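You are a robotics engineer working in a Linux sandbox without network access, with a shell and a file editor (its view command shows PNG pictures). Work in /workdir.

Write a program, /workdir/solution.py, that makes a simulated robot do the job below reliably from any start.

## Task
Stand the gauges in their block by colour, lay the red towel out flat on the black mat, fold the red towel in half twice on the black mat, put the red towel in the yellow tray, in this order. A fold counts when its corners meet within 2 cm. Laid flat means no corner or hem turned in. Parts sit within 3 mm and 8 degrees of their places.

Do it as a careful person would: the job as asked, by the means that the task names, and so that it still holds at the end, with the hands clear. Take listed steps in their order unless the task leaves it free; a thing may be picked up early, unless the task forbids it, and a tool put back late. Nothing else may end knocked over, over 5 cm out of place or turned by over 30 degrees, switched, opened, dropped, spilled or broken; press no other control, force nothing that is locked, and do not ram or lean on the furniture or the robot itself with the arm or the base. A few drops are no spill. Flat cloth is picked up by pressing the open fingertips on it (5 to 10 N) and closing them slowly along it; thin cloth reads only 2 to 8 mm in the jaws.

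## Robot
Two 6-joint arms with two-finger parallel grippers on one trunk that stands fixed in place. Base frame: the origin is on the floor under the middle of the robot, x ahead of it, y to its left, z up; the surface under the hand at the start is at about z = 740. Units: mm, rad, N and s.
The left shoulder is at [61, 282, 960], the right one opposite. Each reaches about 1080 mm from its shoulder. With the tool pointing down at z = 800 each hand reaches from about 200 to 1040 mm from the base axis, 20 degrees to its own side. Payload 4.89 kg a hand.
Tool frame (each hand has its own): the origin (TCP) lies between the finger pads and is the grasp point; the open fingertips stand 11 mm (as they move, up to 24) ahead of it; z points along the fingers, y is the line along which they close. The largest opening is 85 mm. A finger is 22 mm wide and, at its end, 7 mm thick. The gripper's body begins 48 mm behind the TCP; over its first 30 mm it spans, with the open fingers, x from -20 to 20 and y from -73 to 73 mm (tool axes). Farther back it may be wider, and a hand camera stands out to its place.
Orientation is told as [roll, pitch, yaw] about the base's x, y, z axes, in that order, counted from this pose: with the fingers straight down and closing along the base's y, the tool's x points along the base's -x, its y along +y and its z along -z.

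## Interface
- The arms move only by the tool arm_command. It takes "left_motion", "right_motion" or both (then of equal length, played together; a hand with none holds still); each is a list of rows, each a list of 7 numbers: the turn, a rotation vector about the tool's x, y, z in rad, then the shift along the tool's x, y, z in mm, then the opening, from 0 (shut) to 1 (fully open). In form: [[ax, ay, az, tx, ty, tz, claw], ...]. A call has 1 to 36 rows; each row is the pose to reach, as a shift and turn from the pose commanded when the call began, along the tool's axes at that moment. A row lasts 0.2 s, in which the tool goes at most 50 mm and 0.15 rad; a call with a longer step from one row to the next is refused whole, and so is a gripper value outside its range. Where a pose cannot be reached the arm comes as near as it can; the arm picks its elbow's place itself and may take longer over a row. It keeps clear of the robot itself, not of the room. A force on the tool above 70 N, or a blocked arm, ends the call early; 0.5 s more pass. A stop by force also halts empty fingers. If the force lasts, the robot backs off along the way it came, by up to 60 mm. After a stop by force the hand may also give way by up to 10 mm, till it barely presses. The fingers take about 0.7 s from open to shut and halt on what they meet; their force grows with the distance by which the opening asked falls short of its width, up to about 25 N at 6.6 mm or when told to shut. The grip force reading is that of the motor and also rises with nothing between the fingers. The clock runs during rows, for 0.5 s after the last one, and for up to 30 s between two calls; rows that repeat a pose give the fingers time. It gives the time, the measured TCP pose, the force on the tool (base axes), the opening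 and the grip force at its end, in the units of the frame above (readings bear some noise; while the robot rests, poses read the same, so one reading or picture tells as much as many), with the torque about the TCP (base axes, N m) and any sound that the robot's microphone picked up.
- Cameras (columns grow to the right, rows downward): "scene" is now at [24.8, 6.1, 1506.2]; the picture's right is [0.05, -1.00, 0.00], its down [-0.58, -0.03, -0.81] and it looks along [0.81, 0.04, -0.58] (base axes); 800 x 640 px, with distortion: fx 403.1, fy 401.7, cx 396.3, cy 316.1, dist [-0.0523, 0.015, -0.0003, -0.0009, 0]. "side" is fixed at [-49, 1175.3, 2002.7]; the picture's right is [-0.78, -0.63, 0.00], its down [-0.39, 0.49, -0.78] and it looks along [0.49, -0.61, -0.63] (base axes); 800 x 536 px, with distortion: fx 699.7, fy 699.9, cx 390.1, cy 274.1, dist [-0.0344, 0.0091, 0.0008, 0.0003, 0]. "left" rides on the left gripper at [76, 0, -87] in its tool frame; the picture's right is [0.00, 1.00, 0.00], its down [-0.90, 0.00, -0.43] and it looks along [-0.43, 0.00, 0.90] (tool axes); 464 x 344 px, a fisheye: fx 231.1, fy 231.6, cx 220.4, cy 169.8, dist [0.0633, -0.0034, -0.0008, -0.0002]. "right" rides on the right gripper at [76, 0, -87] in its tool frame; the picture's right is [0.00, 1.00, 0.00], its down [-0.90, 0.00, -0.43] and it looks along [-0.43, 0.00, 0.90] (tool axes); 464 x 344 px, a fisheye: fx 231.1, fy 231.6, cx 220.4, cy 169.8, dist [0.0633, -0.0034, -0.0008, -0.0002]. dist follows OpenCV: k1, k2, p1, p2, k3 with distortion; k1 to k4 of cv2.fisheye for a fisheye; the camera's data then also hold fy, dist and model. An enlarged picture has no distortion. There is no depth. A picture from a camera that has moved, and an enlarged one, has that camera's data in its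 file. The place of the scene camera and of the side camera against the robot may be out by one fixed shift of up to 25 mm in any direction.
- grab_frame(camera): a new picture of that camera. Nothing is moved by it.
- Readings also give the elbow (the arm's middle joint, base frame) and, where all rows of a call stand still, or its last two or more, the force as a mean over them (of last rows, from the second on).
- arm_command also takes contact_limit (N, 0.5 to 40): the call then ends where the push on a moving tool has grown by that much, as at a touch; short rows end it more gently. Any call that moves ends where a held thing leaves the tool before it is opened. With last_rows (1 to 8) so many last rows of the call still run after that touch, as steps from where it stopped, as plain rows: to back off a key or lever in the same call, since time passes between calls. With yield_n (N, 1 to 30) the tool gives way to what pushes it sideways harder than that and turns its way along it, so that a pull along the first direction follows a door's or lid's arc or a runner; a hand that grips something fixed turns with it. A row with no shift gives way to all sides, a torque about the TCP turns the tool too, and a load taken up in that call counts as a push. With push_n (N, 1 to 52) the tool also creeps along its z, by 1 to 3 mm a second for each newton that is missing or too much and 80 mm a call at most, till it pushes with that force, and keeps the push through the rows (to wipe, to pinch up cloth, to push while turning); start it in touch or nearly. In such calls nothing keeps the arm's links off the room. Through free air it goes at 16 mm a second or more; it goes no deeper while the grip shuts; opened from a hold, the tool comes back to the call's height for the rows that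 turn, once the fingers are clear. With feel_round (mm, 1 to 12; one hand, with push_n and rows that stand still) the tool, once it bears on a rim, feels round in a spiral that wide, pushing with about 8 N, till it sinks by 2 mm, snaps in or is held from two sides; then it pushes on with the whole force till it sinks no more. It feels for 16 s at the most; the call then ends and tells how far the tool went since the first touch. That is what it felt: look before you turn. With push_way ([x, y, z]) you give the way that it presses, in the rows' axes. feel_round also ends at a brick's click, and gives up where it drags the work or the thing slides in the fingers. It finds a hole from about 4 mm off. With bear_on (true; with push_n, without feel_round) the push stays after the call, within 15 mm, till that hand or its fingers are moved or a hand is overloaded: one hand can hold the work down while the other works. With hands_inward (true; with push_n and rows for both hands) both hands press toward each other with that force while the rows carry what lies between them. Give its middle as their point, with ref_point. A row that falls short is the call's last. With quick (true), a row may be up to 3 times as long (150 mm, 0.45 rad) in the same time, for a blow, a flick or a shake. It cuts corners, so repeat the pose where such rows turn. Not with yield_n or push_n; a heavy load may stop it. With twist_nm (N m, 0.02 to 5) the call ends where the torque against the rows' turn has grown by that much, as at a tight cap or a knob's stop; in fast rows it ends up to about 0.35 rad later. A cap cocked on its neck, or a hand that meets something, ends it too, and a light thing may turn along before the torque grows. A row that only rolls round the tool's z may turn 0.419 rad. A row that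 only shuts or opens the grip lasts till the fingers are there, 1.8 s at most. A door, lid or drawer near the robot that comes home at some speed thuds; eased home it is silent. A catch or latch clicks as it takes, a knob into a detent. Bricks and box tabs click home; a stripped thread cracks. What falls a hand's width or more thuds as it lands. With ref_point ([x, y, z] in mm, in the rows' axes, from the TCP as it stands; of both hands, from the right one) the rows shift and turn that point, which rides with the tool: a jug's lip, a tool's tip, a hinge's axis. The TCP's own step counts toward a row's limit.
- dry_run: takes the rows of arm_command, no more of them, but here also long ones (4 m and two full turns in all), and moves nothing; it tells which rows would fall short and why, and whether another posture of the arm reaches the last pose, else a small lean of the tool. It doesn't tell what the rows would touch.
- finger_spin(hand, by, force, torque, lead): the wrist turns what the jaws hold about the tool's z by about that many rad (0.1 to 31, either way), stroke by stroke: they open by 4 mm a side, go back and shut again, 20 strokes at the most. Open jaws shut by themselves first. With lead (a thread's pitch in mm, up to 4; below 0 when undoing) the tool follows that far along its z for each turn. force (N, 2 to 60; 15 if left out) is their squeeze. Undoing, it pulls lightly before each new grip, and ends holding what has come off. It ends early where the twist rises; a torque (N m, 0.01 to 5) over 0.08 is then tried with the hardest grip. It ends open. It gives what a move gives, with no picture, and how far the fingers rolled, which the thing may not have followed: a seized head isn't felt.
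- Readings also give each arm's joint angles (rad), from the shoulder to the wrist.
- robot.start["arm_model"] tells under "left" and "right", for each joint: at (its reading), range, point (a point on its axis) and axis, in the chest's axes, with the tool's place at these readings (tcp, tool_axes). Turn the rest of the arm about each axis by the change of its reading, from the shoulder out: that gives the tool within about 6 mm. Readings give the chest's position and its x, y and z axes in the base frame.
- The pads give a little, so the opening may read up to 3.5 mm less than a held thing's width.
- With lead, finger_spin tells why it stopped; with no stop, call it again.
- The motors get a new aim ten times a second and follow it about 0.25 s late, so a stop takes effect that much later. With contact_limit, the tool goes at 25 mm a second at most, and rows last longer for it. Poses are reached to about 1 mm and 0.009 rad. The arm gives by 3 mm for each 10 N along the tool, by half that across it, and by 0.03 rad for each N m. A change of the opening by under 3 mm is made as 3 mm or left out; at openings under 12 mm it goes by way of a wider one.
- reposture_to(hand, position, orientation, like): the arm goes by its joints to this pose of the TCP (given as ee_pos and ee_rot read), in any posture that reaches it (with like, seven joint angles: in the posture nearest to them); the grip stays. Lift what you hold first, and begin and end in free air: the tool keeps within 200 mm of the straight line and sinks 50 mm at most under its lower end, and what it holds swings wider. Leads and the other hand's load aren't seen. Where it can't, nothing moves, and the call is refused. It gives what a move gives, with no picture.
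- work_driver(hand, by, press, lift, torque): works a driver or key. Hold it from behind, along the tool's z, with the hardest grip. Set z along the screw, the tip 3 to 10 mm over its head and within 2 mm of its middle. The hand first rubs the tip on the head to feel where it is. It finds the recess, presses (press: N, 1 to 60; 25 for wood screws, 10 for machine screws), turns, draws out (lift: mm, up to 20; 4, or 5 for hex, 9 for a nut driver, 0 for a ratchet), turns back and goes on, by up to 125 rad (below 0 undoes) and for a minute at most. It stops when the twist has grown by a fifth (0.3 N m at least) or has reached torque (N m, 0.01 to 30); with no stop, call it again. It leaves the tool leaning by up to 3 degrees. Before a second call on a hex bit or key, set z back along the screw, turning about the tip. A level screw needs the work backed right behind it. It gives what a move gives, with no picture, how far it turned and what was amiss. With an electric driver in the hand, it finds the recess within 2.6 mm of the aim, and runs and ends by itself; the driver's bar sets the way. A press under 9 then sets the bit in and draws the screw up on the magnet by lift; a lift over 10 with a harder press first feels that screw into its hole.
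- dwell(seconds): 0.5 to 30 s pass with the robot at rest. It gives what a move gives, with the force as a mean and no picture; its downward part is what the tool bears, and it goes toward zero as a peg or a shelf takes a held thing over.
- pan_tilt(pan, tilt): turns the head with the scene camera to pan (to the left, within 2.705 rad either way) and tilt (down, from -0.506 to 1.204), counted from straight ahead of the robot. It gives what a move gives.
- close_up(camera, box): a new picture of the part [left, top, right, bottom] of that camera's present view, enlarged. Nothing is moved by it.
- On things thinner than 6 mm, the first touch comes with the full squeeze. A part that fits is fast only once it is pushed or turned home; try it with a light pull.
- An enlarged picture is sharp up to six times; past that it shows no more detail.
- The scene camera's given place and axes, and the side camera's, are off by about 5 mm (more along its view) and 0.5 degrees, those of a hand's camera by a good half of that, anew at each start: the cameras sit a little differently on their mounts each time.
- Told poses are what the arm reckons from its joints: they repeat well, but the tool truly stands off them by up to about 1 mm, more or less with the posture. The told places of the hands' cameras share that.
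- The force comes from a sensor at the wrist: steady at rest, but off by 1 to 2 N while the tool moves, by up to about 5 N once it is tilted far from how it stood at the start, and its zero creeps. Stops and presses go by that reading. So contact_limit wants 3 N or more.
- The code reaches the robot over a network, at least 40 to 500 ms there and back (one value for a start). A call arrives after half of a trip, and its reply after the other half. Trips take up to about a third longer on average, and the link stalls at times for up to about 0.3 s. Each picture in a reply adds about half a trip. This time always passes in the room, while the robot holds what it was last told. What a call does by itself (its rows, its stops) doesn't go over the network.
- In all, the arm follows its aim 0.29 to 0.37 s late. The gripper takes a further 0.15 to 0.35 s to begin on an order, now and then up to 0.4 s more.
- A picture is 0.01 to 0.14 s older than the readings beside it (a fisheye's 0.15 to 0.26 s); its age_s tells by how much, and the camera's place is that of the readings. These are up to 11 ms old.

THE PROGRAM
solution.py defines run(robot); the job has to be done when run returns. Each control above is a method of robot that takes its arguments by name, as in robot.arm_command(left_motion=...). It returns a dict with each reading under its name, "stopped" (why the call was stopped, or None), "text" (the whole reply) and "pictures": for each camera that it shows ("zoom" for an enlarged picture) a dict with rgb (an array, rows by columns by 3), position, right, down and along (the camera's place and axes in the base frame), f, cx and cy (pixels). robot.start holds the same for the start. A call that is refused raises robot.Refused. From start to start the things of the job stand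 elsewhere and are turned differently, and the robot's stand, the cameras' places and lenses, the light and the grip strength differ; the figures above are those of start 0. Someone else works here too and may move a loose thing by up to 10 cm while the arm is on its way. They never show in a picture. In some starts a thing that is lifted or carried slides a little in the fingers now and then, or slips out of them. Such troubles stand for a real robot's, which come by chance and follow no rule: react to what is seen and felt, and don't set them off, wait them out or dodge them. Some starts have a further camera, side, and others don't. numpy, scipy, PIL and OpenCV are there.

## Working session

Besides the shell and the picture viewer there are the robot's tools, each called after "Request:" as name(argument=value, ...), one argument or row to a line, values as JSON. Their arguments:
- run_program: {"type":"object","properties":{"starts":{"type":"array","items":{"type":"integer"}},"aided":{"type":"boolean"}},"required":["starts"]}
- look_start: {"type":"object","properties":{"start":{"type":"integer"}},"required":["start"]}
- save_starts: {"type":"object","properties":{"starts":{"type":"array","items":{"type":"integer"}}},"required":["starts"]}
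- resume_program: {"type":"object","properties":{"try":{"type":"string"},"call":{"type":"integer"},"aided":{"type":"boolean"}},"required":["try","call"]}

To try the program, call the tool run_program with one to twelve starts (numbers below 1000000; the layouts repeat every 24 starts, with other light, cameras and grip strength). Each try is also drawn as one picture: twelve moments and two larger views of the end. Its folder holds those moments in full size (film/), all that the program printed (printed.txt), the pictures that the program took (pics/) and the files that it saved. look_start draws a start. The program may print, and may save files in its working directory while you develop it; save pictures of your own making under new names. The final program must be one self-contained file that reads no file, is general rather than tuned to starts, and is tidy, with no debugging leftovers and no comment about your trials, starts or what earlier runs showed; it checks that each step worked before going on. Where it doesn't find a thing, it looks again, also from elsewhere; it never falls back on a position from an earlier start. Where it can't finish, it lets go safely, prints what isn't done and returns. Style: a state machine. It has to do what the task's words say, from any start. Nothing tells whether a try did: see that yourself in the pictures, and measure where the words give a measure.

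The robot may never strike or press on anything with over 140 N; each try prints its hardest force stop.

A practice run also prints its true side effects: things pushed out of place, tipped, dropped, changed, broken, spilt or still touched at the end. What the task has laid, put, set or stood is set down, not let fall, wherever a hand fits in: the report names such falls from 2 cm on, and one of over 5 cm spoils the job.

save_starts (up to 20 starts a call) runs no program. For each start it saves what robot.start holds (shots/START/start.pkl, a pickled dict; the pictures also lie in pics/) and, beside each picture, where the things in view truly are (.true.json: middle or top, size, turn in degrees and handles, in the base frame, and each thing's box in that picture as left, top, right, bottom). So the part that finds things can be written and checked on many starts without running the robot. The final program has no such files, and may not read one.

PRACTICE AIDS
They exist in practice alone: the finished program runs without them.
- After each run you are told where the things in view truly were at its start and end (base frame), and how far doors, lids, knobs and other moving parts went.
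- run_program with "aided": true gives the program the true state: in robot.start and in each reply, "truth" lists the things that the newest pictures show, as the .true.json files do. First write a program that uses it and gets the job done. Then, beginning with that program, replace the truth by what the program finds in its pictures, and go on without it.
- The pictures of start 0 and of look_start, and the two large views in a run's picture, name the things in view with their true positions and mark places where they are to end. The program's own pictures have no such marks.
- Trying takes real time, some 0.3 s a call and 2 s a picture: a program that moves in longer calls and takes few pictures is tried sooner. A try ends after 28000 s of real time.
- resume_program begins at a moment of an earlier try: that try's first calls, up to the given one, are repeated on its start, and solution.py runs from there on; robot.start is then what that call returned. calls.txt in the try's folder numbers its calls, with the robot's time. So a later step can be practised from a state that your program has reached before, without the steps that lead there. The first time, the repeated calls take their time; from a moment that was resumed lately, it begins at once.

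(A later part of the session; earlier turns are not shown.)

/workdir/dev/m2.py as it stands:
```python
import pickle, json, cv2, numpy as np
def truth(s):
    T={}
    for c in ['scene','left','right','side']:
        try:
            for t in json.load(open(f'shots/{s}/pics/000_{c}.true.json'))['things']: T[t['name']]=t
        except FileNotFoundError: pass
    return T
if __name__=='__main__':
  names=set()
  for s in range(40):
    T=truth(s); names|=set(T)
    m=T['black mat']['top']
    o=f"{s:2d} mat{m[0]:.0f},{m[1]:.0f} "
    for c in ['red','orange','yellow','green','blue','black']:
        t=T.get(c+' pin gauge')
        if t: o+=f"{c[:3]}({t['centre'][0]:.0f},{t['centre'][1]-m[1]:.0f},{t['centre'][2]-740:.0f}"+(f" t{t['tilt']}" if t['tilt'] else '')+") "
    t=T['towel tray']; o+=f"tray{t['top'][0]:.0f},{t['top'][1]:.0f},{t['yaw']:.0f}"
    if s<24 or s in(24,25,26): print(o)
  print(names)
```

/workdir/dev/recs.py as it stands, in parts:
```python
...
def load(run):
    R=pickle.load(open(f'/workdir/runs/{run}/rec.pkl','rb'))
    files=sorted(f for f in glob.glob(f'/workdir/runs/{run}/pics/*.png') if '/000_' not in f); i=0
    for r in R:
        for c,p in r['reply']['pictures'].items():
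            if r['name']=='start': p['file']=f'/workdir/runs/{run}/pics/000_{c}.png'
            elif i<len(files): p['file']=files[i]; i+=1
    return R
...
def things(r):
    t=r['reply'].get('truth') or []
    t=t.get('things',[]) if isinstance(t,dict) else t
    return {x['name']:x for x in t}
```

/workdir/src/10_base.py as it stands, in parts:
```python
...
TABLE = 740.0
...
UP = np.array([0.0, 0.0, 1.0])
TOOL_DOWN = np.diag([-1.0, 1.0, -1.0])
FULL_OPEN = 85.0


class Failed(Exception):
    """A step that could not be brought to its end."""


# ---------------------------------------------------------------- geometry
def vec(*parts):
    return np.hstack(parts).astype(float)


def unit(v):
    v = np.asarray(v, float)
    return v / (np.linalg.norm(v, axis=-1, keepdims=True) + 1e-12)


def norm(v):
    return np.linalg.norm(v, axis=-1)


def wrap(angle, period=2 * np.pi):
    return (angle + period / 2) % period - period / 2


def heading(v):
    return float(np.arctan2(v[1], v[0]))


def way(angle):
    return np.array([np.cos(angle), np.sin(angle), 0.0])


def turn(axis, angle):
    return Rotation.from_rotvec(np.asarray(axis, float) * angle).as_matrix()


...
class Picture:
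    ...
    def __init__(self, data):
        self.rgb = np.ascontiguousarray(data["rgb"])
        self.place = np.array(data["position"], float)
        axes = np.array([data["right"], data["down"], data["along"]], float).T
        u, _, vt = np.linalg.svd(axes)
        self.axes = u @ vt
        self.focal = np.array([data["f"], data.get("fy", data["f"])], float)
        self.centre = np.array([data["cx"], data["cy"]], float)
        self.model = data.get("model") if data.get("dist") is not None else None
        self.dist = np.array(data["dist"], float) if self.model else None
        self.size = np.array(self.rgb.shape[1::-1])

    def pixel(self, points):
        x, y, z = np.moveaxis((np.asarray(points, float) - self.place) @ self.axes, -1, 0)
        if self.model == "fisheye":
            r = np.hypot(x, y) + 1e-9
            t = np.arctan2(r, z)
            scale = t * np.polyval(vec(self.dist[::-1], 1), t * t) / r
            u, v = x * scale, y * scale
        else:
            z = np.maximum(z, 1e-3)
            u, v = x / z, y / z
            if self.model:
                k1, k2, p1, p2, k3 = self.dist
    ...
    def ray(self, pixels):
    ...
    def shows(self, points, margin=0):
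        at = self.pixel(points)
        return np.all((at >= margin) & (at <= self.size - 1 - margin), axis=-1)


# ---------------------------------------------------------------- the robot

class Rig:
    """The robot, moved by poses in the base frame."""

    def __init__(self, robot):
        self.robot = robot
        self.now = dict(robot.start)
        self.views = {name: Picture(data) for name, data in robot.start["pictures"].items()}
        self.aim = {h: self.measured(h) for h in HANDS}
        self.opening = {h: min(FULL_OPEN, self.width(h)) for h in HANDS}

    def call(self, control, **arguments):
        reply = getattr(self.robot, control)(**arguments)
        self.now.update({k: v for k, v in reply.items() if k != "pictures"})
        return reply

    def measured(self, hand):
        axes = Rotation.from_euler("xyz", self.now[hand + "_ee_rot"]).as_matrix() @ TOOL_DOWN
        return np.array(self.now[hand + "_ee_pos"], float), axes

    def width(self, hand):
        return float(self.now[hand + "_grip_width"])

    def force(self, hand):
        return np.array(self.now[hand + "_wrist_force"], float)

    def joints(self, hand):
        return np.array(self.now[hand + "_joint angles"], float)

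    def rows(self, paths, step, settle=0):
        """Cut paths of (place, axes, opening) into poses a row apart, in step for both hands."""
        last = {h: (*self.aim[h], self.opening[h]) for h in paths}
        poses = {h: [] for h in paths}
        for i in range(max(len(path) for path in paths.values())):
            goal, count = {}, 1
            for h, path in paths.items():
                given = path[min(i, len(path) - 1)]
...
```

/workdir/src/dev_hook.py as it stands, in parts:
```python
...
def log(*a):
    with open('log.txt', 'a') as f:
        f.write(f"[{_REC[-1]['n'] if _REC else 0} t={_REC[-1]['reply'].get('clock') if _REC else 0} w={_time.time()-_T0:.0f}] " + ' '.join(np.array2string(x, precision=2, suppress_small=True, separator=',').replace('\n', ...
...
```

View /workdir/dev/v.png

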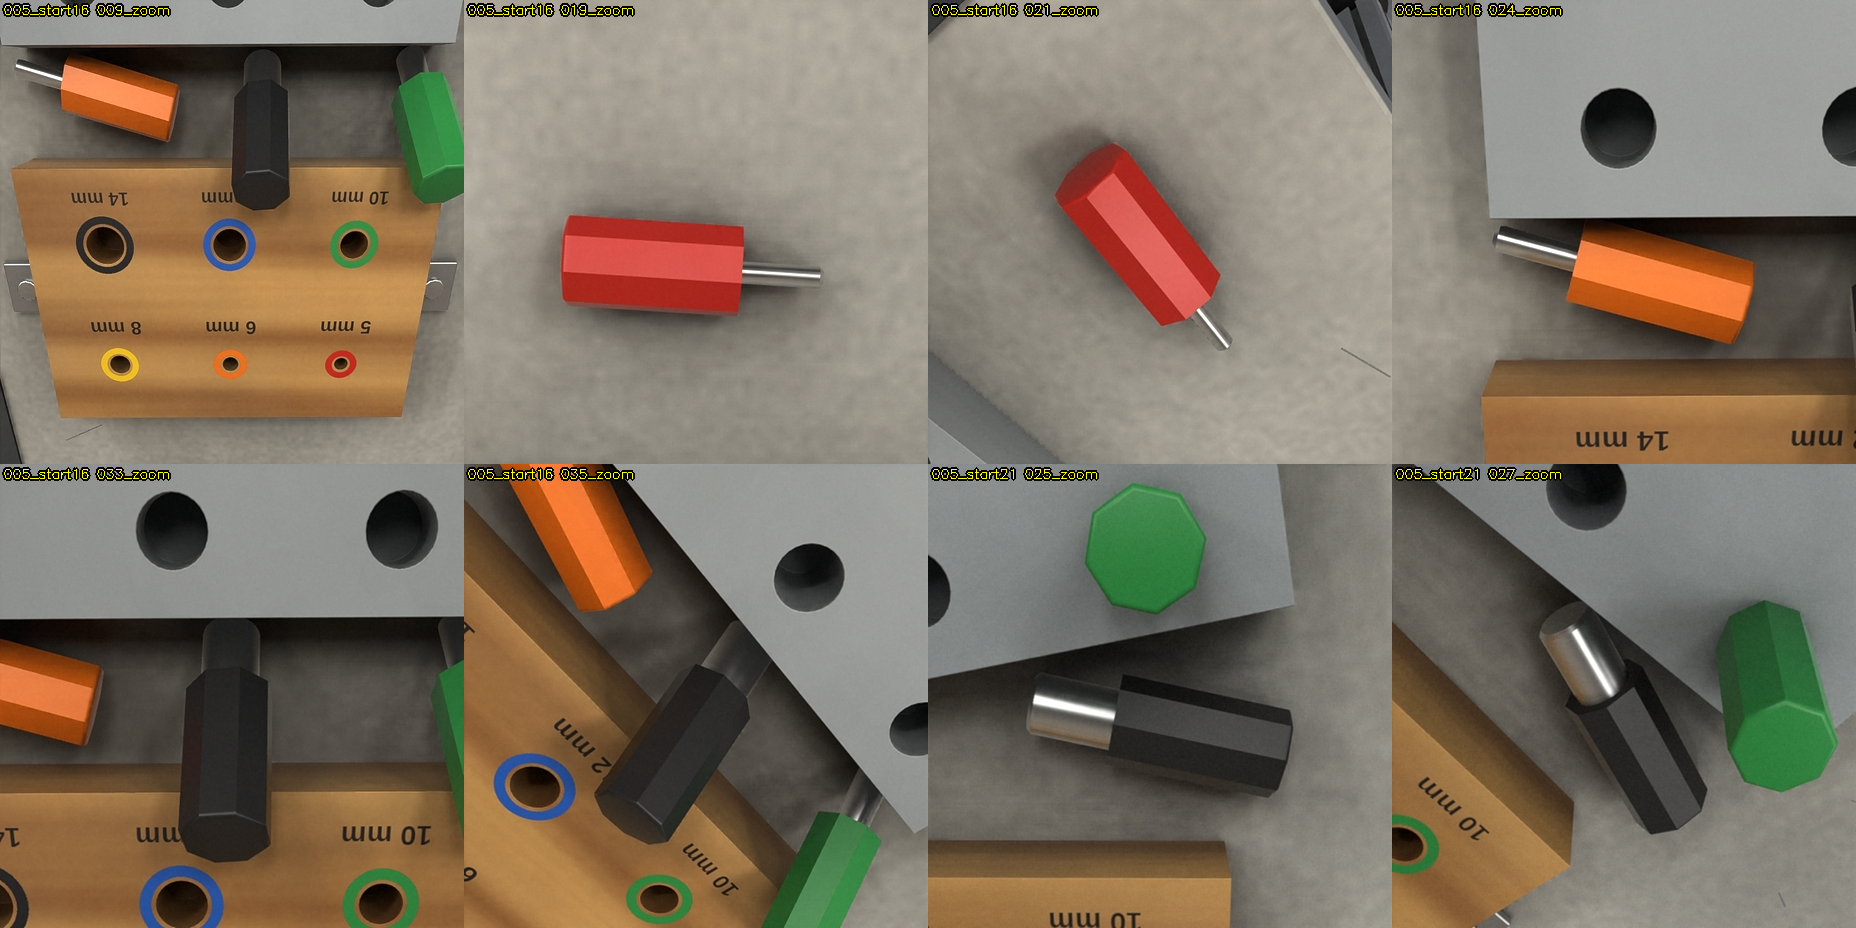

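```bash
cd /workdir
cat > dev/b1.py <<'E'
import sys; sys.path.insert(0,'dev'); import recs
exec(open('src/10_base.py').read())
def samp(img,uv):
    uv=np.asarray(uv,np.float32); sh=uv.shape[:-1]
    o=cv2.remap(img,uv.reshape(sh[0],-1,2)[...,0],uv.reshape(sh[0],-1,2)[...,1],cv2.INTER_LINEAR)
    return o.reshape(sh+img.shape[2:])
def ring(p,c,z,r0):
    img=p.rgb.astype(np.float32); c=np.array(c,float)
    for it in range(3):
        a=np.linspace(0,2*np.pi,48,endpoint=False); d=np.c_[np.cos(a),np.sin(a),0*a]
        rr=np.arange(r0-(4 if it==0 else 1.2),r0+(4 if it==0 else 1.2),0.1)
        pr=samp(img,p.pixel(vec(c,z)+d[:,None]*rr[None,:,None]))
        g=norm(np.gradient(ndimage.gaussian_filter1d(pr,2,axis=1),axis=1))
        r=rr[g.argmax(1)]; P=c+d[:,:2]*r[:,None]
        f=optimize.least_squares(lambda x:norm(P-x[:2])-x[2],vec(c,r0),loss='cauchy',f_scale=0.15); c=f.x[:2]; r0=f.x[2]
    return c,r0
if __name__=='__main__':
  for s in [0,6,13]:
    R=recs.load(f'005_start{s}'); P=[recs.pic(r,Picture) for r in R[1:] if r['reply']['pictures']]
    my=recs.things(R[0])['black mat']['top'][1]
    p=P[4]; a=np.arange(-90,90,0.25); X,Y=np.meshgrid(912-a[100:-100],my+340-a,indexing='ij')
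    im=samp(p.rgb,p.pixel(np.stack([X,Y,X*0+764],-1)))
    if s==0: cv2.imwrite('dev/v.png',im[...,::-1])
    v=im.astype(float).sum(2); m=ndimage.binary_opening(v<np.median(v)*0.5,iterations=5); L,n=ndimage.label(m)
    for i in range(1,n+1):
        k=L==i
        if 100<k.sum()<5000:
            c=np.array([X[k].mean(),Y[k].mean()]); 
            aa=np.linspace(0,2*np.pi,48,endpoint=False); d=np.c_[np.cos(aa),np.sin(aa),0*aa]
            c,r=ring(p,c,764,np.sqrt(k.sum()/np.pi)/4+0.3)
            rr=np.arange(1,15,0.05); pr=np.median(samp(p.rgb.astype(np.float32),p.pixel(vec(c,764)+d[:,None]*rr[None,:,None])),0)
            g=norm(np.gradient(ndimage.gaussian_filter1d(pr,2,axis=0),axis=0)); pk=[j for j in range(1,len(g)-1) if g[j]>g[j-1] and g[j]>g[j+1] and g[j]>1.2]
            print(s,np.round(c-[0,my],2),np.round(rr[pk],2))
E
python3 dev/b1.py
```

```text
0 [951.85 288.63] [4.6  5.3  5.85 8.2  8.75]
0 [951.84 340.34] [3.55 4.45 7.65]
0 [951.76 392.04] [3.05 4.3  7.25]
0 [896.73 288.34] [ 7.65  8.3   8.9  11.9 ]
0 [896.   288.64] [ 7.7   9.   11.9  12.55]
0 [895.97 340.3 ] [ 6.7   7.95 10.9 ]
0 [895.9 392. ] [4.35 5.65 6.85 9.95]
0 [857.93 254.42] []
0 [854.51 426.05] [11.3  12.65 13.65]
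6 [947.3  287.44] [4.4  5.65 8.7 ]
6 [947.28 338.15] [3.4  4.5  7.45]
6 [947.27 388.93] [2.85 4.15 7.05]
6 [898.66 294.57] [1.9  3.   3.55 5.15 6.65]
6 [898.6  278.93] [ 1.8   2.65  4.    6.25 12.35 13.35]
6 [893.31 286.84] [ 7.5   8.15  8.85 11.65]
6 [892.51 338.02] [ 6.55  7.85 10.6 ]
6 [892.43 388.85] [5.45 6.75 9.55]
6 [886.36 279.86] [2.05 2.4  3.55 4.3  5.2  6.35]
6 [885.44 293.55] [1.9  3.5  4.2  5.15 6.25]
6 [857.68 425.86] []
6 [854.18 253.89] []
13 [951.65 293.  ] [4.5  5.15 5.65 8.5 ]
13 [951.45 342.98] [3.45 4.25 4.75 7.5 ]
13 [951.27 393.05] [3. 4. 7.]
13 [898.26 292.31] [ 7.45  8.05  8.65 11.45 12.35]
13 [898.28 292.37] [ 7.4   8.    8.65 11.45 12.3 ]
13 [897.37 342.63] [ 6.5   7.75 10.5 ]
13 [897.11 392.67] [5.5  6.55 9.6 ]
13 [857.83 425.81] []
13 [854.21 253.84] []
```

View /workdir/dev/v.png

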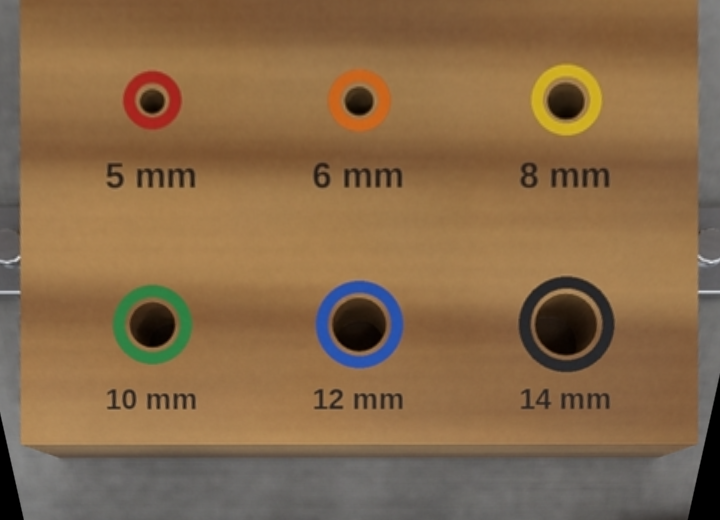

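```bash
cd /workdir; cat > dev/c1.py <<'E'
import sys; sys.path.insert(0,'dev'); import recs
exec(open('src/10_base.py').read())
from m2 import truth
# colour statistics, white-balanced on the table
out={}
for s in [0,1,3,4,6,11,13,16,17,18,21,22]:
    R=recs.load(f'005_start{s}'); P=[recs.pic(r,Picture) for r in R[1:] if r['reply']['pictures']]
    T=truth(s); my=T['black mat']['top'][1]; p=P[3]
    def col(pts):
        uv=np.round(p.pixel(pts)).astype(int).reshape(-1,2); uv=uv[(uv>=0).all(1)&(uv<464).all(1)]; return p.rgb[uv[:,1],uv[:,0]].astype(float)
    X,Y=np.meshgrid(np.arange(610,720,5),my+np.arange(230,520,5)); g=np.median(col(np.stack([X,Y,X*0+740],-1)),0)
    def add(n,pts):
        c=col(pts)/g*128; h=cv2.cvtColor((c/255).astype(np.float32)[None],cv2.COLOR_RGB2HSV)[0]; h[:,0]=(h[:,0]+30)%360-30; h[:,2]*=2
        out.setdefault(n,[]).append(h)
    for c in ['red','orange','yellow','green','blue','black']:
        t=T[c+' pin gauge']; q=np.array(t['centre'])+(np.array([0,0,15]) if t['tilt']<50 else 0)
        if t['tilt']<5 or t['tilt']>50: add(c,q+np.random.uniform(-3,3,(60,3)))
    add('wood',vec(920,my+340,766)+np.random.uniform(-1,1,(100,3))*[8,75,0])
    add('mat',vec(780,my+200,742)+np.random.uniform(-1,1,(100,3))*[80,8,0])
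    add('stand',vec(785,my+315,764)+np.random.uniform(-1,1,(100,3))*[8,8,0])
    add('gap',vec(845,my+340,740)+np.random.uniform(-1,1,(100,3))*[8,70,0])
    print(s,g,end='; ')
print()
for n,h in out.items():
    h=np.vstack(h); print(n,np.round(np.percentile(h,[3,20,50,80,97],axis=0).T,2).tolist())
E
python3 dev/c1.py | sed 's/\([0-9]\.[0-9][0-9]\)[0-9]*/\1/g'
```

```text
0 [146. 146. 146.]; 1 [131. 132. 122.]; 3 [136. 135. 126.]; 4 [152. 146. 125.]; 6 [118. 116. 113.]; 11 [142. 139. 133.]; 13 [147. 140. 132.]; 16 [157. 151. 140.]; 17 [145. 144. 140.]; 18 [126. 128. 127.]; 21 [174. 171. 159.]; 22 [143. 134. 126.]; 
red [[0.07, 1.28, 1.84, 2.57, 3.5], [0.59, 0.67, 0.73, 0.81, 0.83], [1.02, 1.08, 1.25, 1.31, 1.34]]
orange [[21.96, 22.96, 24.06, 24.94, 26.05], [0.64, 0.78, 0.83, 0.85, 0.93], [0.76, 1.41, 1.46, 1.58, 1.69]]
yellow [[45.95, 47.31, 48.02, 48.72, 49.49], [0.67, 0.71, 0.75, 0.81, 0.84], [1.09, 1.41, 1.48, 1.54, 1.58]]
green [[132.68, 134.31, 135.08, 135.71, 136.77], [0.5, 0.55, 0.6, 0.63, 0.65], [0.63, 0.81, 0.85, 0.9, 0.93]]
blue [[220.3, 220.94, 221.88, 222.86, 223.74], [0.56, 0.59, 0.67, 0.75, 0.77], [1.09, 1.11, 1.16, 1.26, 1.29]]
black [[157.23, 217.52, 233.85, 256.36, 282.7], [0.03, 0.05, 0.07, 0.09, 0.12], [0.25, 0.29, 0.33, 0.36, 0.54]]
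wood [[30.06, 31.83, 32.75, 33.46, 34.37], [0.5, 0.51, 0.52, 0.53, 0.55], [0.96, 1.1, 1.16, 1.21, 1.26]]
mat [[170.54, 207.59, 215.15, 222.86, 235.38], [0.06, 0.08, 0.1, 0.12, 0.18], [0.39, 0.42, 0.45, 0.5, 0.54]]
stand [[204.86, 211.59, 215.29, 219.12, 223.36], [0.08, 0.1, 0.1, 0.11, 0.12], [0.98, 1.03, 1.06, 1.09, 1.12]]
gap [[-4.88, 21.18, 40.0, 150.23, 260.94], [0.01, 0.02, 0.04, 0.08, 0.63], [0.26, 0.48, 0.64, 0.77, 1.01]]
```

```bash
cd /workdir; python3 - <<'E'
s=open('src/10_base.py').read()
s=s.replace('''        self.size = np.array(self.rgb.shape[1::-1])

''','''        self.size = np.array(self.rgb.shape[1::-1])
        self.told = (self.place, self.axes)
        self.white = np.full(3, 140.0)
        self.maps = {}

    def mount(self, offset):
        """Correct the told pose by a shift and a turn in the camera's own axes."""
        place, axes = self.told
        self.place = place + axes @ offset[:3]
        self.axes = axes @ Rotation.from_rotvec(offset[3:]).as_matrix()
        return self

''')
s=s.replace('''        return np.all((at >= margin) & (at <= self.size - 1 - margin), axis=-1)
''','''        return np.all((at >= margin) & (at <= self.size - 1 - margin), axis=-1)

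    def read(self, image, points, outside=0.0):
        """The values of an image of this picture's size at points of the room."""
        at = self.pixel(points).astype(np.float32)
        flat = at.reshape(-1, 2)
        padded = np.pad(flat, ((0, -len(flat) % 256), (0, 0))).reshape(-1, 256, 2)
        values = cv2.remap(image, padded, None, cv2.INTER_LINEAR,
                           borderMode=cv2.BORDER_CONSTANT, borderValue=[outside] * 4)
        return values.reshape((-1,) + image.shape[2:])[:len(flat)].reshape(at.shape[:-1] + image.shape[2:])

    def likeness(self, name):
        """For each pixel, from 0 to 1, how well it fits a named colour."""
        if "hsv" not in self.maps:
            balanced = cv2.GaussianBlur((self.rgb / self.white).astype(np.float32), (0, 0), 0.8)
            self.maps["hsv"] = cv2.split(cv2.cvtColor(balanced, cv2.COLOR_RGB2HSV))
        if name not in self.maps:
            hue, saturation, value = self.maps["hsv"]
            if name == "black":
                fit = ramp(np.log(value + 0.02), np.log(0.8), np.log(0.28)) * ramp(saturation, 0.5, 0.3)
            elif name == "mat":
                fit = ramp(value, 0.75, 0.6) * ramp(saturation, 0.4, 0.25)
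            else:
                middle, spread, pale, full = HUES[name]
                fit = (ramp(abs(wrap(hue - middle, 360)), 1.7 * spread, spread)
                       * ramp(saturation, pale, full) * ramp(value, 0.1, 0.2))
                if name == "stand":
                    fit = fit * ramp(value, 0.65, 0.8) * ramp(saturation, 0.35, 0.25)
            self.maps[name] = fit.astype(np.float32)
        return self.maps[name]


def ramp(x, zero, one):
    return np.clip((x - zero) / (one - zero), 0, 1)


def level_grid(low, high, step, z):
    """Points on a level; rows run along x and columns along y."""
    x, y = np.meshgrid(np.arange(low[0], high[0], step), np.arange(low[1], high[1], step), indexing="ij")
    return np.stack([x, y, np.full_like(x, z, dtype=float)], -1)


def find_edges(view, image, points, normals, reach):
    """How far along each normal the image falls off most steeply, and by how much."""
    steps = np.linspace(-reach, reach, 33)
    profiles = view.read(image, points[:, None] + normals[:, None] * steps[:, None], np.nan)
    fall = np.nan_to_num(-ndimage.gaussian_filter1d(profiles, 1.3, axis=1, order=1, mode="nearest"))
    best = np.clip((fall * (1 - 0.6 * (steps / reach) ** 2)).argmax(1), 1, 31)
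    before, peak, after = (fall[np.arange(len(best)), best + k] for k in (-1, 0, 1))
    between = np.clip(0.5 * (after - before) / np.maximum(2 * peak - before - after, 1e-6), -1, 1)
    strength = np.clip(peak * max(3.3, 16.0 / reach), 0, 1)
    return steps[best] + between * reach / 16, strength


def solve_robustly(slopes, misses, weights, scale, damping):
    """Least squares in which misses far beyond scale count for little."""
    change, trust = np.zeros(slopes.shape[1]), weights
    for _ in range(5):
        change = np.linalg.solve(slopes.T @ (slopes * trust[:, None]) + np.diag(damping),
                                 slopes.T @ (trust * misses))
        trust = weights / (1 + ((misses - slopes @ change) / scale) ** 2) ** 2
    return change, trust
''')
s=s.replace('''FULL_OPEN = 85.0
''','''FULL_OPEN = 85.0

# Hue, its spread, and the saturations between which a pixel begins to count.
HUES = {"red": (1, 8, 0.2, 0.55), "orange": (23, 4.5, 0.35, 0.68), "yellow": (48, 6, 0.25, 0.6),
        "green": (135, 20, 0.15, 0.45), "blue": (222, 14, 0.25, 0.52), "wood": (32.5, 5, 0.25, 0.42),
        "stand": (215, 35, 0.03, 0.08), "towel": (1, 12, 0.08, 0.42)}
''')
open('src/10_base.py','w').write(s)
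E
cat > src/20_gauge_vision.py <<'E'


# ---------------------------------------------------------------- seeing the gauge set

PIN_RADIUS = {"red": 2.5, "orange": 3.0, "yellow": 4.0, "green": 5.0, "blue": 6.0, "black": 7.0}
COLOURS = tuple(PIN_RADIUS)
PIN_LENGTH = 20.0
HANDLE_HALF = 20.0
HANDLE_RADIUS = 10.7
HANDLE_FLAT = 9.9
TIP = HANDLE_HALF + PIN_LENGTH
HOLE_GRID = np.array([[x, y, 0.0] for x in (27, -27) for y in (50, 0, -50)])
RING_WIDTH = 4.5
STAND_HOLE = 8.0


class Plate:
    """The gauge block or the drip stand: a box with six holes in its top."""

    def __init__(self, name, half, height, radii):
        self.name, self.half, self.radii = name, np.array(half, float), np.array(radii, float)
        self.top, self.yaw = vec(0, 0, TABLE + height), 0.0

    def holes(self):
        return self.top + HOLE_GRID @ turn(UP, self.yaw).T

    def distance(self, points):
        """Distance of points from the box, below zero inside it."""
        local = (points - self.top) @ turn(UP, self.yaw)
        over = np.concatenate([abs(local[..., :2]) - self.half, local[..., 2:]], -1)
        return norm(np.maximum(over, 0)) + np.minimum(over.max(-1), 0)

    def search(self, views, low, high, yaws):
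        """Slide the outline over the pictures; returns how well the best place fits."""
        step, span = 1.5, 69
        grid = level_grid(np.array(low) - span * step, np.array(high) + span * step, step, self.top[2])
        seen = sum(v.shows(grid) for v in views)
        fit = sum(v.read(v.likeness(self.name), grid) for v in views) / np.maximum(seen, 1)
        fit = np.where(seen > 0, fit - 0.5, 0).astype(np.float32)
        patch = level_grid([-span * step] * 2, [(span + 0.5) * step] * 2, step, 0)
        best = -np.inf
        for yaw in yaws:
            local = patch @ turn(UP, yaw)
            edge = (abs(local[..., :2]) - self.half).max(-1)
            hole = (norm(local[..., None, :] - HOLE_GRID) - self.radii).min(-1)
            shape = np.where(hole < 0, -3.0, np.where(edge < 0, 1.0, -1.0 * (edge < 8))).astype(np.float32)
            scores = cv2.matchTemplate(fit, shape, cv2.TM_CCORR) / (0.5 * abs(shape).sum())
            i, j = np.unravel_index(scores.argmax(), scores.shape)
            if scores[i, j] > best:
                best, self.top, self.yaw = scores[i, j], grid[i + span, j + span].copy(), yaw
        return best


def new_block():
    return Plate("wood", (56, 82), 26, [PIN_RADIUS[c] + RING_WIDTH for c in COLOURS])


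def new_stand():
    return Plate("stand", (45, 78), 24, [STAND_HOLE] * 6)


def find_circle(view, image, centre, radius, reach=3.5):
    """The middle of a level disc that is bright in the image, or None if it is hidden."""
    spokes = np.array([way(a) for a in np.arange(40) * np.pi / 20])
    centre, wanted = centre.copy(), radius
    for span in (reach, 2.0, 1.2):
        offsets, strength = find_edges(view, image, centre + spokes * radius, spokes, span)
        slopes = np.c_[spokes[:, :2], np.ones(40)]
        change, trust = solve_robustly(slopes, offsets, strength, span / 4, [0.01, 0.01, 0.5])
        centre[:2] += change[:2]
        radius += change[2]
    whole = np.mean((trust > 0.5 * strength) & (strength > 0.12)) > 0.8
    return centre if whole and abs(radius - wanted) < 1.2 else None


def find_rings(view, block):
    """The pixels of the block's coloured rings, by their number."""
    rings = {}
    for i, (colour, hole) in enumerate(zip(COLOURS, block.holes())):
        centre = find_circle(view, view.likeness(colour), hole, block.radii[i])
        if centre is not None:
            rings[i] = view.pixel(centre)
    return rings


def calibrate(views, block):
    """Fit the block's pose and the hand camera's true seat to the rings seen from several sides."""
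    sightings = []
    for view in views:
        rough = new_block()
        rough.search([view], block.top[:2] - 15, block.top[:2] + 15, [block.yaw])
        sightings.append(find_rings(view, rough))
    if sum(len(rings) >= 4 for rings in sightings) < 3:
        raise Failed("the rings on the gauge block are not in clear view")
    height = block.top[2]

    def misses(x):
        block.top, block.yaw = x[:3].copy(), x[3]
        parts = [x[4:7] / 40, x[7:] * 12, [(x[2] - height) / 3]]
        for view, rings in zip(views, sightings):
            view.mount(x[4:])
            for i, pixel in rings.items():
                parts.append(np.cross(block.holes()[i] - view.place, view.ray(pixel)))
        return np.hstack(parts)

    for _ in range(2):
        fit = optimize.least_squares(misses, vec(block.top, block.yaw, np.zeros(6)), loss="soft_l1",
                                     f_scale=0.4, x_scale=[1, 1, 1, 0.01, 1, 1, 1, 0.01, 0.01, 0.01])
        spread = np.sqrt(np.mean(misses(fit.x)[7:] ** 2))
        sightings = [find_rings(view, block) for view in views]
    if spread > 1.0:
        raise Failed("the views of the gauge block do not agree")
    return fit.x[4:], spread


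def refine_stand(views, stand):
    """Fit the drip stand to its open holes; returns their numbers."""
    for reach in (4.5, 2.5):
        found = [(i, find_circle(v, v.likeness("black"), hole, STAND_HOLE, reach))
                 for v in views for i, hole in enumerate(stand.holes())]
        found = [(i, centre) for i, centre in found if centre is not None]
        if not found:
            return set()
        arms = (stand.holes() - stand.top)[[i for i, _ in found]]
        misses = np.array([centre for _, centre in found]) - stand.top - arms
        slopes = np.array([row for a in arms for row in ([1, 0, -a[1]], [0, 1, a[0]])])
        change, _ = solve_robustly(slopes, misses[:, :2].ravel(), np.ones(len(slopes)), 1.0, [0.01, 0.01, 50])
        stand.top[:2] += change[:2]
        stand.yaw += change[2]
    return {i for i, _ in found}


class Gauge:
    """A pin gauge: the middle of its eight-sided handle, and axes whose z runs from pin to handle."""

    CORNERS = np.array([way((k + 0.5) * np.pi / 4) * HANDLE_RADIUS + UP * z
                        for z in (-HANDLE_HALF, HANDLE_HALF) for k in range(8)])

    def __init__(self, colour, centre, axis, roll=0.0):
        self.colour, self.centre, self.score = colour, np.array(centre, float), 0.0
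        self.axes = turn(UP, heading(axis)) @ turn([0, 1, 0], np.arccos(axis[2])) @ turn(UP, roll)

    @property
    def axis(self):
        return self.axes[:, 2]

    @property
    def tilt(self):
        return float(np.arccos(np.clip(self.axis[2], -1, 1)))

    def distance(self, points):
        """Distance of points from the handle and the pin."""
        local = (points - self.centre) @ self.axes
        out, along = norm(local[..., :2]), local[..., 2]
        parts = [np.stack([out - radius, abs(along - middle) - half], -1) for radius, middle, half in (
            (HANDLE_RADIUS, 0, HANDLE_HALF), (PIN_RADIUS[self.colour], -TIP + PIN_LENGTH / 2, PIN_LENGTH / 2))]
        return np.min([norm(np.maximum(p, 0)) + np.minimum(p.max(-1), 0) for p in parts], axis=0)

    def outline(self, view):
        """Points on the handle's outline as the camera sees it, and their outward normals."""
        corners = self.centre + self.CORNERS @ self.axes.T
        hull = corners[cv2.convexHull(view.pixel(corners).astype(np.float32), returnPoints=False)[:, 0]]
        ends = np.roll(hull, -1, axis=0)
        normals = unit(np.cross(hull - view.place, ends - hull))
        normals *= np.sign(np.sum(normals * (hull - self.centre), axis=1, keepdims=True))
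        sight = unit(self.centre - view.place)
        counts = np.maximum(1, norm(np.cross(ends - hull, sight)) / 2.2).astype(int)
        side = np.repeat(np.arange(len(hull)), counts)
        share = np.hstack([(np.arange(n) + 0.5) / n for n in counts])[:, None]
        return hull[side] * (1 - share) + ends[side] * share, normals[side]

    def fit(self, views, reaches):
        """Draw the outline onto the edges of its colour, and score the result."""
        for reach in reaches:
            slopes, misses, weights = [], [], []
            for view in views:
                points, normals = self.outline(view)
                offsets, strength = find_edges(view, view.likeness(self.colour), points, normals, reach)
                slopes.append(np.c_[normals, np.cross(points - self.centre, normals)])
                misses.append(offsets)
                weights.append(np.minimum(strength, 0.4))
            change, _ = solve_robustly(np.vstack(slopes), np.hstack(misses), np.hstack(weights),
                                       reach / 2.5, [0.03, 0.03, 0.03, 8, 8, 8])
            self.centre = self.centre + change[:3]
            self.axes = Rotation.from_rotvec(change[3:]).as_matrix() @ self.axes
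        self.score = float(np.mean([self.match(view) for view in views]))
        return self

    def match(self, view):
        """From 0 to 1: how much of the outline is an edge with the right colour inside."""
        image = view.likeness(self.colour)
        points, normals = self.outline(view)
        inner = view.read(image, points - normals * 1.3)
        outer = view.read(image, points + normals * 1.3, 1.0)
        core = view.read(image, self.centre + (points - self.centre) * np.array([0.2, 0.6])[:, None, None])
        return np.mean(ramp(inner - outer, 0.03, 0.3)) * np.mean(ramp(core, 0.2, 0.5))

    def pin_evidence(self, views, end):
        """How clearly a steel pin shows at one end (+1 or -1) of the handle."""
        radius, total = PIN_RADIUS[self.colour], 0.0
        for view in views:
            across = unit(np.cross(self.axis, self.centre - view.place))
            along = self.centre + np.outer(np.linspace(TIP - 14, TIP - 3, 12), self.axis * end)
            grid = along[:, None] + np.outer(np.linspace(-radius - 1.5, radius + 1.5, 25), across)
            shade = np.median(view.read(np.log(view.rgb.min(2) + 8.0).astype(np.float32), grid, 4.0), axis=0)
            total += abs(np.diff(shade)).sum() - abs(shade[0] - shade[-1])
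        return total

    def settle(self, views, plates):
        """Decide which end bears the pin."""
        if abs(self.axis[2]) > 0.35:
            flip = self.axis[2] < 0
            if self.centre[2] < TABLE + HANDLE_HALF + 5 and abs(self.axis[2]) > 0.9:
                flip = not flip
        else:
            room = [min(p.distance(self.centre + self.axis * end * (TIP - 2)) for p in plates) for end in (1, -1)]
            if min(room) < -1 < max(room):
                flip = room[0] > room[1]
            else:
                flip = self.pin_evidence(views, 1) > self.pin_evidence(views, -1)
        if flip:
            self.axes = self.axes * [1, -1, -1]
        return self

    def sharpen(self, views):
        """The best fit from several rolls of the handle about its axis."""
        tries = [Gauge(self.colour, self.centre, self.axis, roll).fit(views, (3, 2, 1.5, 1.5))
                 for roll in np.arange(4) * np.pi / 16]
        return max(tries, key=lambda g: g.score)


def find_gauge(colour, views, low, high, plates):
    """Search a part of the table for one gauge; returns the best fit, or None."""
    step = 3.0
    levels = np.stack([level_grid(low, high, step, TABLE + z) for z in (10, 22, 34, 44, 56, 68)])
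    shown = np.array([view.shows(levels) for view in views])
    layers = np.array([view.read(view.likeness(colour), levels) for view in views])
    solid = np.where(shown, layers, 1).min(0) * (shown.sum(0) >= 2)
    for plate in plates:
        solid[plate.distance(levels) < 4] = 0
    lumps = ndimage.gaussian_filter(solid, (0.6, 2, 2), mode="nearest")
    if colour == "black":
        lumps -= 0.9 * ndimage.grey_opening(lumps, size=(1, 17, 17))
    axes = [UP] + [way(a) for a in np.arange(6) * np.pi / 6]
    axes += [unit(way(a) + UP) for a in np.arange(8) * np.pi / 4]
    fits, first = [], lumps.max()
    for _ in range(6):
        peak = np.unravel_index(lumps.argmax(), lumps.shape)
        if lumps[peak] < max(0.12, 0.35 * first) or any(g.score > 0.8 for g in fits):
            break
        seed = levels[peak]
        lumps[norm(levels - seed) < 25] = 0
        near = [view for view in views if view.shows(seed, 5)]
        tries = [Gauge(colour, seed, axis).fit(near, (10, 8, 6, 4, 3)) for axis in axes]
        best = max(tries, key=lambda g: g.score).sharpen(near)
        if best.centre[2] > TABLE + 5 and min(p.distance(best.centre) for p in plates) > 5:
            fits.append(best.settle(near, plates))
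    best = max(fits, key=lambda g: g.score, default=None)
    return best if best and best.score > 0.4 else None
E
cat > dev/b2.py <<'E'
import sys,time; sys.path.insert(0,'dev'); import recs
exec(open('src/10_base.py').read()+open('src/20_gauge_vision.py').read())
from m2 import truth
np.set_printoptions(precision=2,suppress=True,linewidth=200)
for s in [0,1,3,4,6,11,13,16,17,18,21,22]:
    R=recs.load(f'005_start{s}'); P=[recs.pic(r,Picture) for r in R[1:] if r['reply']['pictures']]
    T=truth(s); my=T['black mat']['top'][1]; p=P[3]
    white=np.median(p.read(p.rgb,level_grid([610,my+230],[720,my+520],5,740)).reshape(-1,3),0)
    for q in P: q.white=white
    t=time.time()
    b=new_block(); sc=b.search([P[3]],[600,my+200],[1000,my+550],np.arange(-18,18)*np.pi/36)
    off,spread=calibrate(P[4:8],b)
    for q in P[2:-1]: q.mount(off)
    st=new_stand(); ss=st.search([P[3]],[600,my+200],[1000,my+550],np.arange(-18,18)*np.pi/36); op=refine_stand([P[3]],st)
    print(s,f'{sc:.2f}',b.top-[0,my,0],f'{b.yaw:.4f}',off[:3],np.degrees(off[3:]),f'{spread:.2f} stand {ss:.2f}',st.top[:2]-[0,my],f'{np.degrees(st.yaw):.1f}',op,f'{time.time()-t:.1f}s')
    k=8
    for c in COLOURS:
        tt=T[c+' pin gauge']
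        if tt['tilt']>5 or c=='black':
            t=time.time(); cc=np.array(tt['centre'])
            g=find_gauge(c,P[k:k+2],cc[:2]-45,cc[:2]+45,[b,st]); k+=2
            print('    ',c,None if g is None else (g.centre-g.axis*10-cc,round(np.degrees(g.tilt),1),round(g.score,2)),tt['tilt'],f'{time.time()-t:.1f}s', g and tt['tilt']>50 and np.array([g.pin_evidence(P[k-2:k],e) for e in (-1,1)]))
E
python3 dev/b2.py | sed 's/np.float64//g; s/array//g'
```

```text
0 0.64 [920.4  340.5  767.86] 0.0019 [-0.48 -1.67  3.1 ] [ 0.19  0.22 -0.  ] 0.08 stand 0.83 [781.24 354.09] -2.1 {2, 3, 4, 5} 1.0s
     red (([ 1.  ,  1.83, -1.93]), (89.0), 1.0) 90 0.2s [2.12 0.09]
     orange (([-0.26,  1.35, -0.19]), (90.2), 1.0) 90 0.1s [8.33 0.4 ]
     black (([ 0.01,  0.81, -0.48]), (1.6), 0.96) 0 0.1s False
1 0.67 [919.97 339.3  766.53] 0.0004 [-0.56 -1.93 -4.  ] [0.07 0.19 0.23] 0.09 stand 0.92 [778.5 339.5] 0.0 set() 0.9s
     red (([-1.31, -0.48,  0.91]), (90.0), 1.0) 90 0.1s [4.73 0.2 ]
     black (([-0.53, -0.51, -2.  ]), (35.4), 0.96) 39 0.2s False
3 0.67 [919.89 338.92 766.79] -0.0006 [-2.18 -0.95  1.37] [-0.03  0.43 -0.2 ] 0.06 stand 0.88 [779.22 339.05] -0.0 {0, 1, 2, 3, 5} 1.1s
     orange (([ 0.  , -0.18, -0.88]), (89.8), 1.0) 90 0.1s [6.06 0.16]
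     black (([-0.41,  0.4 , -2.5 ]), (1.7), 0.92) 0 0.1s False
4 0.60 [919.93 337.94 767.31] -0.0158 [ 1.91 -3.19  4.3 ] [ 0.27 -0.73  0.32] 0.20 stand 0.77 [806.36 384.32] -8.1 {2, 3, 4, 5} 0.9s
     red (([-0.02, -1.9 ,  0.2 ]), (91.7), 0.99) 90 0.1s [5.29 0.12]
     yellow (([-0.75, -1.24, -0.54]), (86.9), 1.0) 90 0.1s [6.28 0.18]
     black (([ 0.8 , -1.41, -1.2 ]), (1.5), 0.89) 0 0.1s False
6 0.68 [920.17 339.2  769.08] 0.0088 [ 0.81  2.36 -1.  ] [-0.01  0.16 -0.4 ] 0.11 stand 0.86 [779.95 339.3 ] 0.5 {0, 2, 3, 4, 5} 0.9s
     red (([-0.65,  0.04,  0.91]), (88.9), 1.0) 90 0.1s [5.03 0.33]
     orange (([-0.01,  0.75, -0.23]), (91.6), 1.0) 84 0.1s [5.94 0.55]
     black (([ 0.54, -0.32, -0.5 ]), (1.8), 0.84) 0 0.1s False
11 0.69 [919.43 339.74 767.1 ] -0.0028 [-0.44  1.19 -4.44] [ 0.42 -0.32  0.05] 0.19 stand 0.93 [778.41 339.31] -0.1 {0, 1, 2, 3, 4, 5} 0.9s
     red (([-0.32,  0.11, -2.95]), (82.5), 0.99) 90 0.1s [5.66 0.37]
     yellow (([-1.04,  0.53, -0.33]), (85.0), 1.0) 87 0.1s [4.86 0.6 ]
     black (([-1.05,  0.86, -1.62]), (0.9), 0.72) 0 0.7s False
13 0.68 [920.23 340.15 767.09] 0.0051 [-2.09 -0.76 -4.57] [ 0.32 -0.1  -0.04] 0.07 stand 0.87 [779.09 340.69] 0.3 {0, 1, 3, 4, 5} 0.9s
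     red (([-0.23, -0.78,  0.02]), (91.7), 1.0) 90 0.1s [6.2  0.22]
     blue (([ 0.43,  0.91, -2.3 ]), (89.8), 1.0) 90 0.1s [1.26 0.29]
     black (([-0.42,  0.67, -0.83]), (1.7), 0.82) 0 0.1s False
16 0.62 [920.2  338.24 768.65] -0.0041 [ 0.25 -2.01 -3.79] [ 0.31 -0.1   0.44] 0.08 stand 0.93 [779.48 338.34] -0.1 {0, 1, 2, 3, 4, 5} 0.9s
     red (([ 0.18, -0.84,  1.3 ]), (95.2), 1.0) 90 0.1s [5.97 0.14]
     orange (([ 2.02, -1.15, -4.5 ]), (76.0), 0.93) 90 0.1s [7.91 0.37]
     green (([ 0.29, -0.65, -1.79]), (38.8), 1.0) 42 0.1s False
     black (([-0.34, -1.86, -1.62]), (38.6), 0.91) 39 0.2s False
17 0.65 [919.96 339.05 767.9 ] -0.0033 [ 1.41 -1.65  1.19] [0.06 0.32 0.09] 0.07 stand 0.92 [779.09 339.57] -0.2 {0, 1, 2, 3, 4, 5} 0.9s
     red (([-0.55, -1.11,  1.64]), (89.8), 1.0) 90 0.2s [4.14 0.2 ]
     black (([-0.99,  0.27, -0.37]), (40.0), 0.78) 41 0.7s False
18 0.63 [920.46 339.93 766.45] 0.0010 [-0.28 -2.06  4.25] [ 0.06  0.19 -0.49] 0.20 stand 0.89 [779.76 339.87] 0.1 {0, 2, 4, 5} 0.9s
     red (([-0.51,  0.35, -1.66]), (89.9), 0.98) 90 0.2s [6.19 0.24]
     black (([ 0.15,  0.67, -1.41]), (1.9), 0.88) 0 0.1s False
21 0.66 [919.12 340.3  768.77] 0.0062 [-0.94  0.22 -2.96] [ 0.3   0.36 -0.53] 0.11 stand 0.86 [774.2  349.19] 11.3 {1, 2, 3, 4, 5} 1.0s
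     red (([-0.57,  0.8 , -0.22]), (90.1), 1.0) 90 0.1s [1.18 0.14]
     black (([-0.96,  0.25, -1.5 ]), (91.0), 0.61) 90 0.8s [7.6  0.44]
22 0.74 [920.16 340.64 766.59] 0.0054 [-1.65  0.49 -2.9 ] [ 0.04  0.34 -0.45] 0.14 stand 0.76 [810.5 340.4] 0.7 {3, 4, 5} 1.2s
     red (([-0.43, -0.41, -0.12]), (86.8), 1.0) 90 0.2s [5.57 0.15]
     black (([ 0.16,  1.73, -2.08]), (1.2), 0.9) 0 0.1s False
```

```bash
cd /workdir; cat > dev/b3.py <<'E'
import sys,time; sys.path.insert(0,'dev'); import recs
exec(open('src/10_base.py').read()+open('src/20_gauge_vision.py').read())
from m2 import truth
np.set_printoptions(precision=2,suppress=True,linewidth=200)
rows=[]
for s in [0,1,3,4,6,11,13,16,17,18,21,22]:
    R=recs.load(f'005_start{s}'); P=[recs.pic(r,Picture) for r in R[1:] if r['reply']['pictures']]
    T=truth(s); my=T['black mat']['top'][1]; p=P[3]
    white=np.median(p.read(p.rgb,level_grid([610,my+230],[720,my+520],5,740)).reshape(-1,3),0)
    for q in P: q.white=white
    b=new_block(); sc=b.search([P[3]],[600,my+200],[1000,my+550],np.arange(-18,18)*np.pi/36)
    off,spread=calibrate(P[3:8],b)
    for q in P[2:-1]: q.mount(off)
    print(s,b.top-[0,my,0],round(b.yaw,4),end='; ')
    k=8
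    for c in COLOURS:
        tt=T[c+' pin gauge']
        if tt['tilt']>5 or c=='black':
            cc=np.array(tt['centre']); V=P[k:k+2]; k+=2
            g=find_gauge(c,V,cc[:2]-45,cc[:2]+45,[b])
            A=[];B=[];W=[]
            for v in V:
                pts,n=g.outline(v); o,w=find_edges(v,v.likeness(c),pts,n,1.5); l=(pts-g.centre)@g.axes; nl=n@g.axes
                A.append(np.c_[n,np.cross(pts-g.centre,n),(nl[:,:2]*l[:,:2]).sum(1)/10.7,nl[:,2]*l[:,2]/20]);B.append(o);W.append(np.minimum(w,.4))
            x,_=solve_robustly(np.vstack(A),np.hstack(B),np.hstack(W),0.4,[.001]*3+[1]*3+[.001]*2)
            rows.append((c,tt['tilt'],x[6:],g.centre-g.axis*10-cc,g.centre+x[:3]-g.axis*10-cc))
print()
for c in COLOURS:
    for lo,hi in((0,5),(30,50),(80,91)):
        r=[x for x in rows if x[0]==c and lo<=x[1]<hi]
        if r: print(c,lo,len(r),'dR,dH',np.median([x[2] for x in r],0),'err',np.mean([x[3] for x in r],0),np.std([x[3] for x in r],0),'free',np.mean([x[4] for x in r],0),np.std([x[4] for x in r],0))
E
python3 dev/b3.py
```

```text
0 [920.39 340.44 767.96] -0.0021; 1 [919.95 339.28 766.7 ] 0.0001; 3 [919.89 338.91 766.8 ] -0.0011; 4 [919.94 338.23 767.24] 0.0044; 6 [920.17 339.27 768.89] 0.0133; 11 [919.41 339.81 767.15] 0.002; 13 [920.2  340.06 767.38] -0.0006; 16 [920.19 338.28 768.86] -0.0015; 17 [919.93 339.07 768.14] -0.0021; 18 [920.45 339.93 766.46] 0.0013; 21 [919.1  340.21 768.95] 0.0001; 22 [920.09 340.55 766.99] 0.0006; 
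red 80 11 dR,dH [-0.16  0.02] err [-0.33 -0.2  -0.04] [0.58 0.95 1.42] free [-0.38 -0.27  0.24] [0.61 1.03 1.69]
orange 80 4 dR,dH [-0.18  0.28] err [ 0.43  0.19 -1.34] [0.94 0.94 1.74] free [ 0.43  0.24 -1.26] [1.01 0.94 2.01]
yellow 80 2 dR,dH [-0.16  0.16] err [-0.95 -0.21 -0.38] [0.09 0.77 0.19] free [-1.18 -0.33  0.13] [0.19 0.93 0.46]
green 30 1 dR,dH [-0.25 -0.08] err [ 0.3  -0.64 -1.59] [0. 0. 0.] free [ 0.16 -1.12 -0.86] [0. 0. 0.]
blue 80 1 dR,dH [-0.23 -0.03] err [ 0.48  0.89 -1.97] [0. 0. 0.] free [ 0.41  0.77 -1.63] [0. 0. 0.]
black 0 8 dR,dH [-0.41 -0.16] err [ 0.07  0.6  -1.45] [0.56 1.02 0.76] free [-0.21  0.31 -0.68] [0.58 0.98 0.59]
black 30 3 dR,dH [-0.41 -0.27] err [-0.61 -0.57 -1.  ] [0.35 0.95 0.96] free [-0.68 -0.82 -0.52] [0.42 0.68 1.01]
black 80 1 dR,dH [-0.32 -0.47] err [ 0.54  1.56 -5.91] [0. 0. 0.] free [-0.05  1.33 -4.31] [0. 0. 0.]
```

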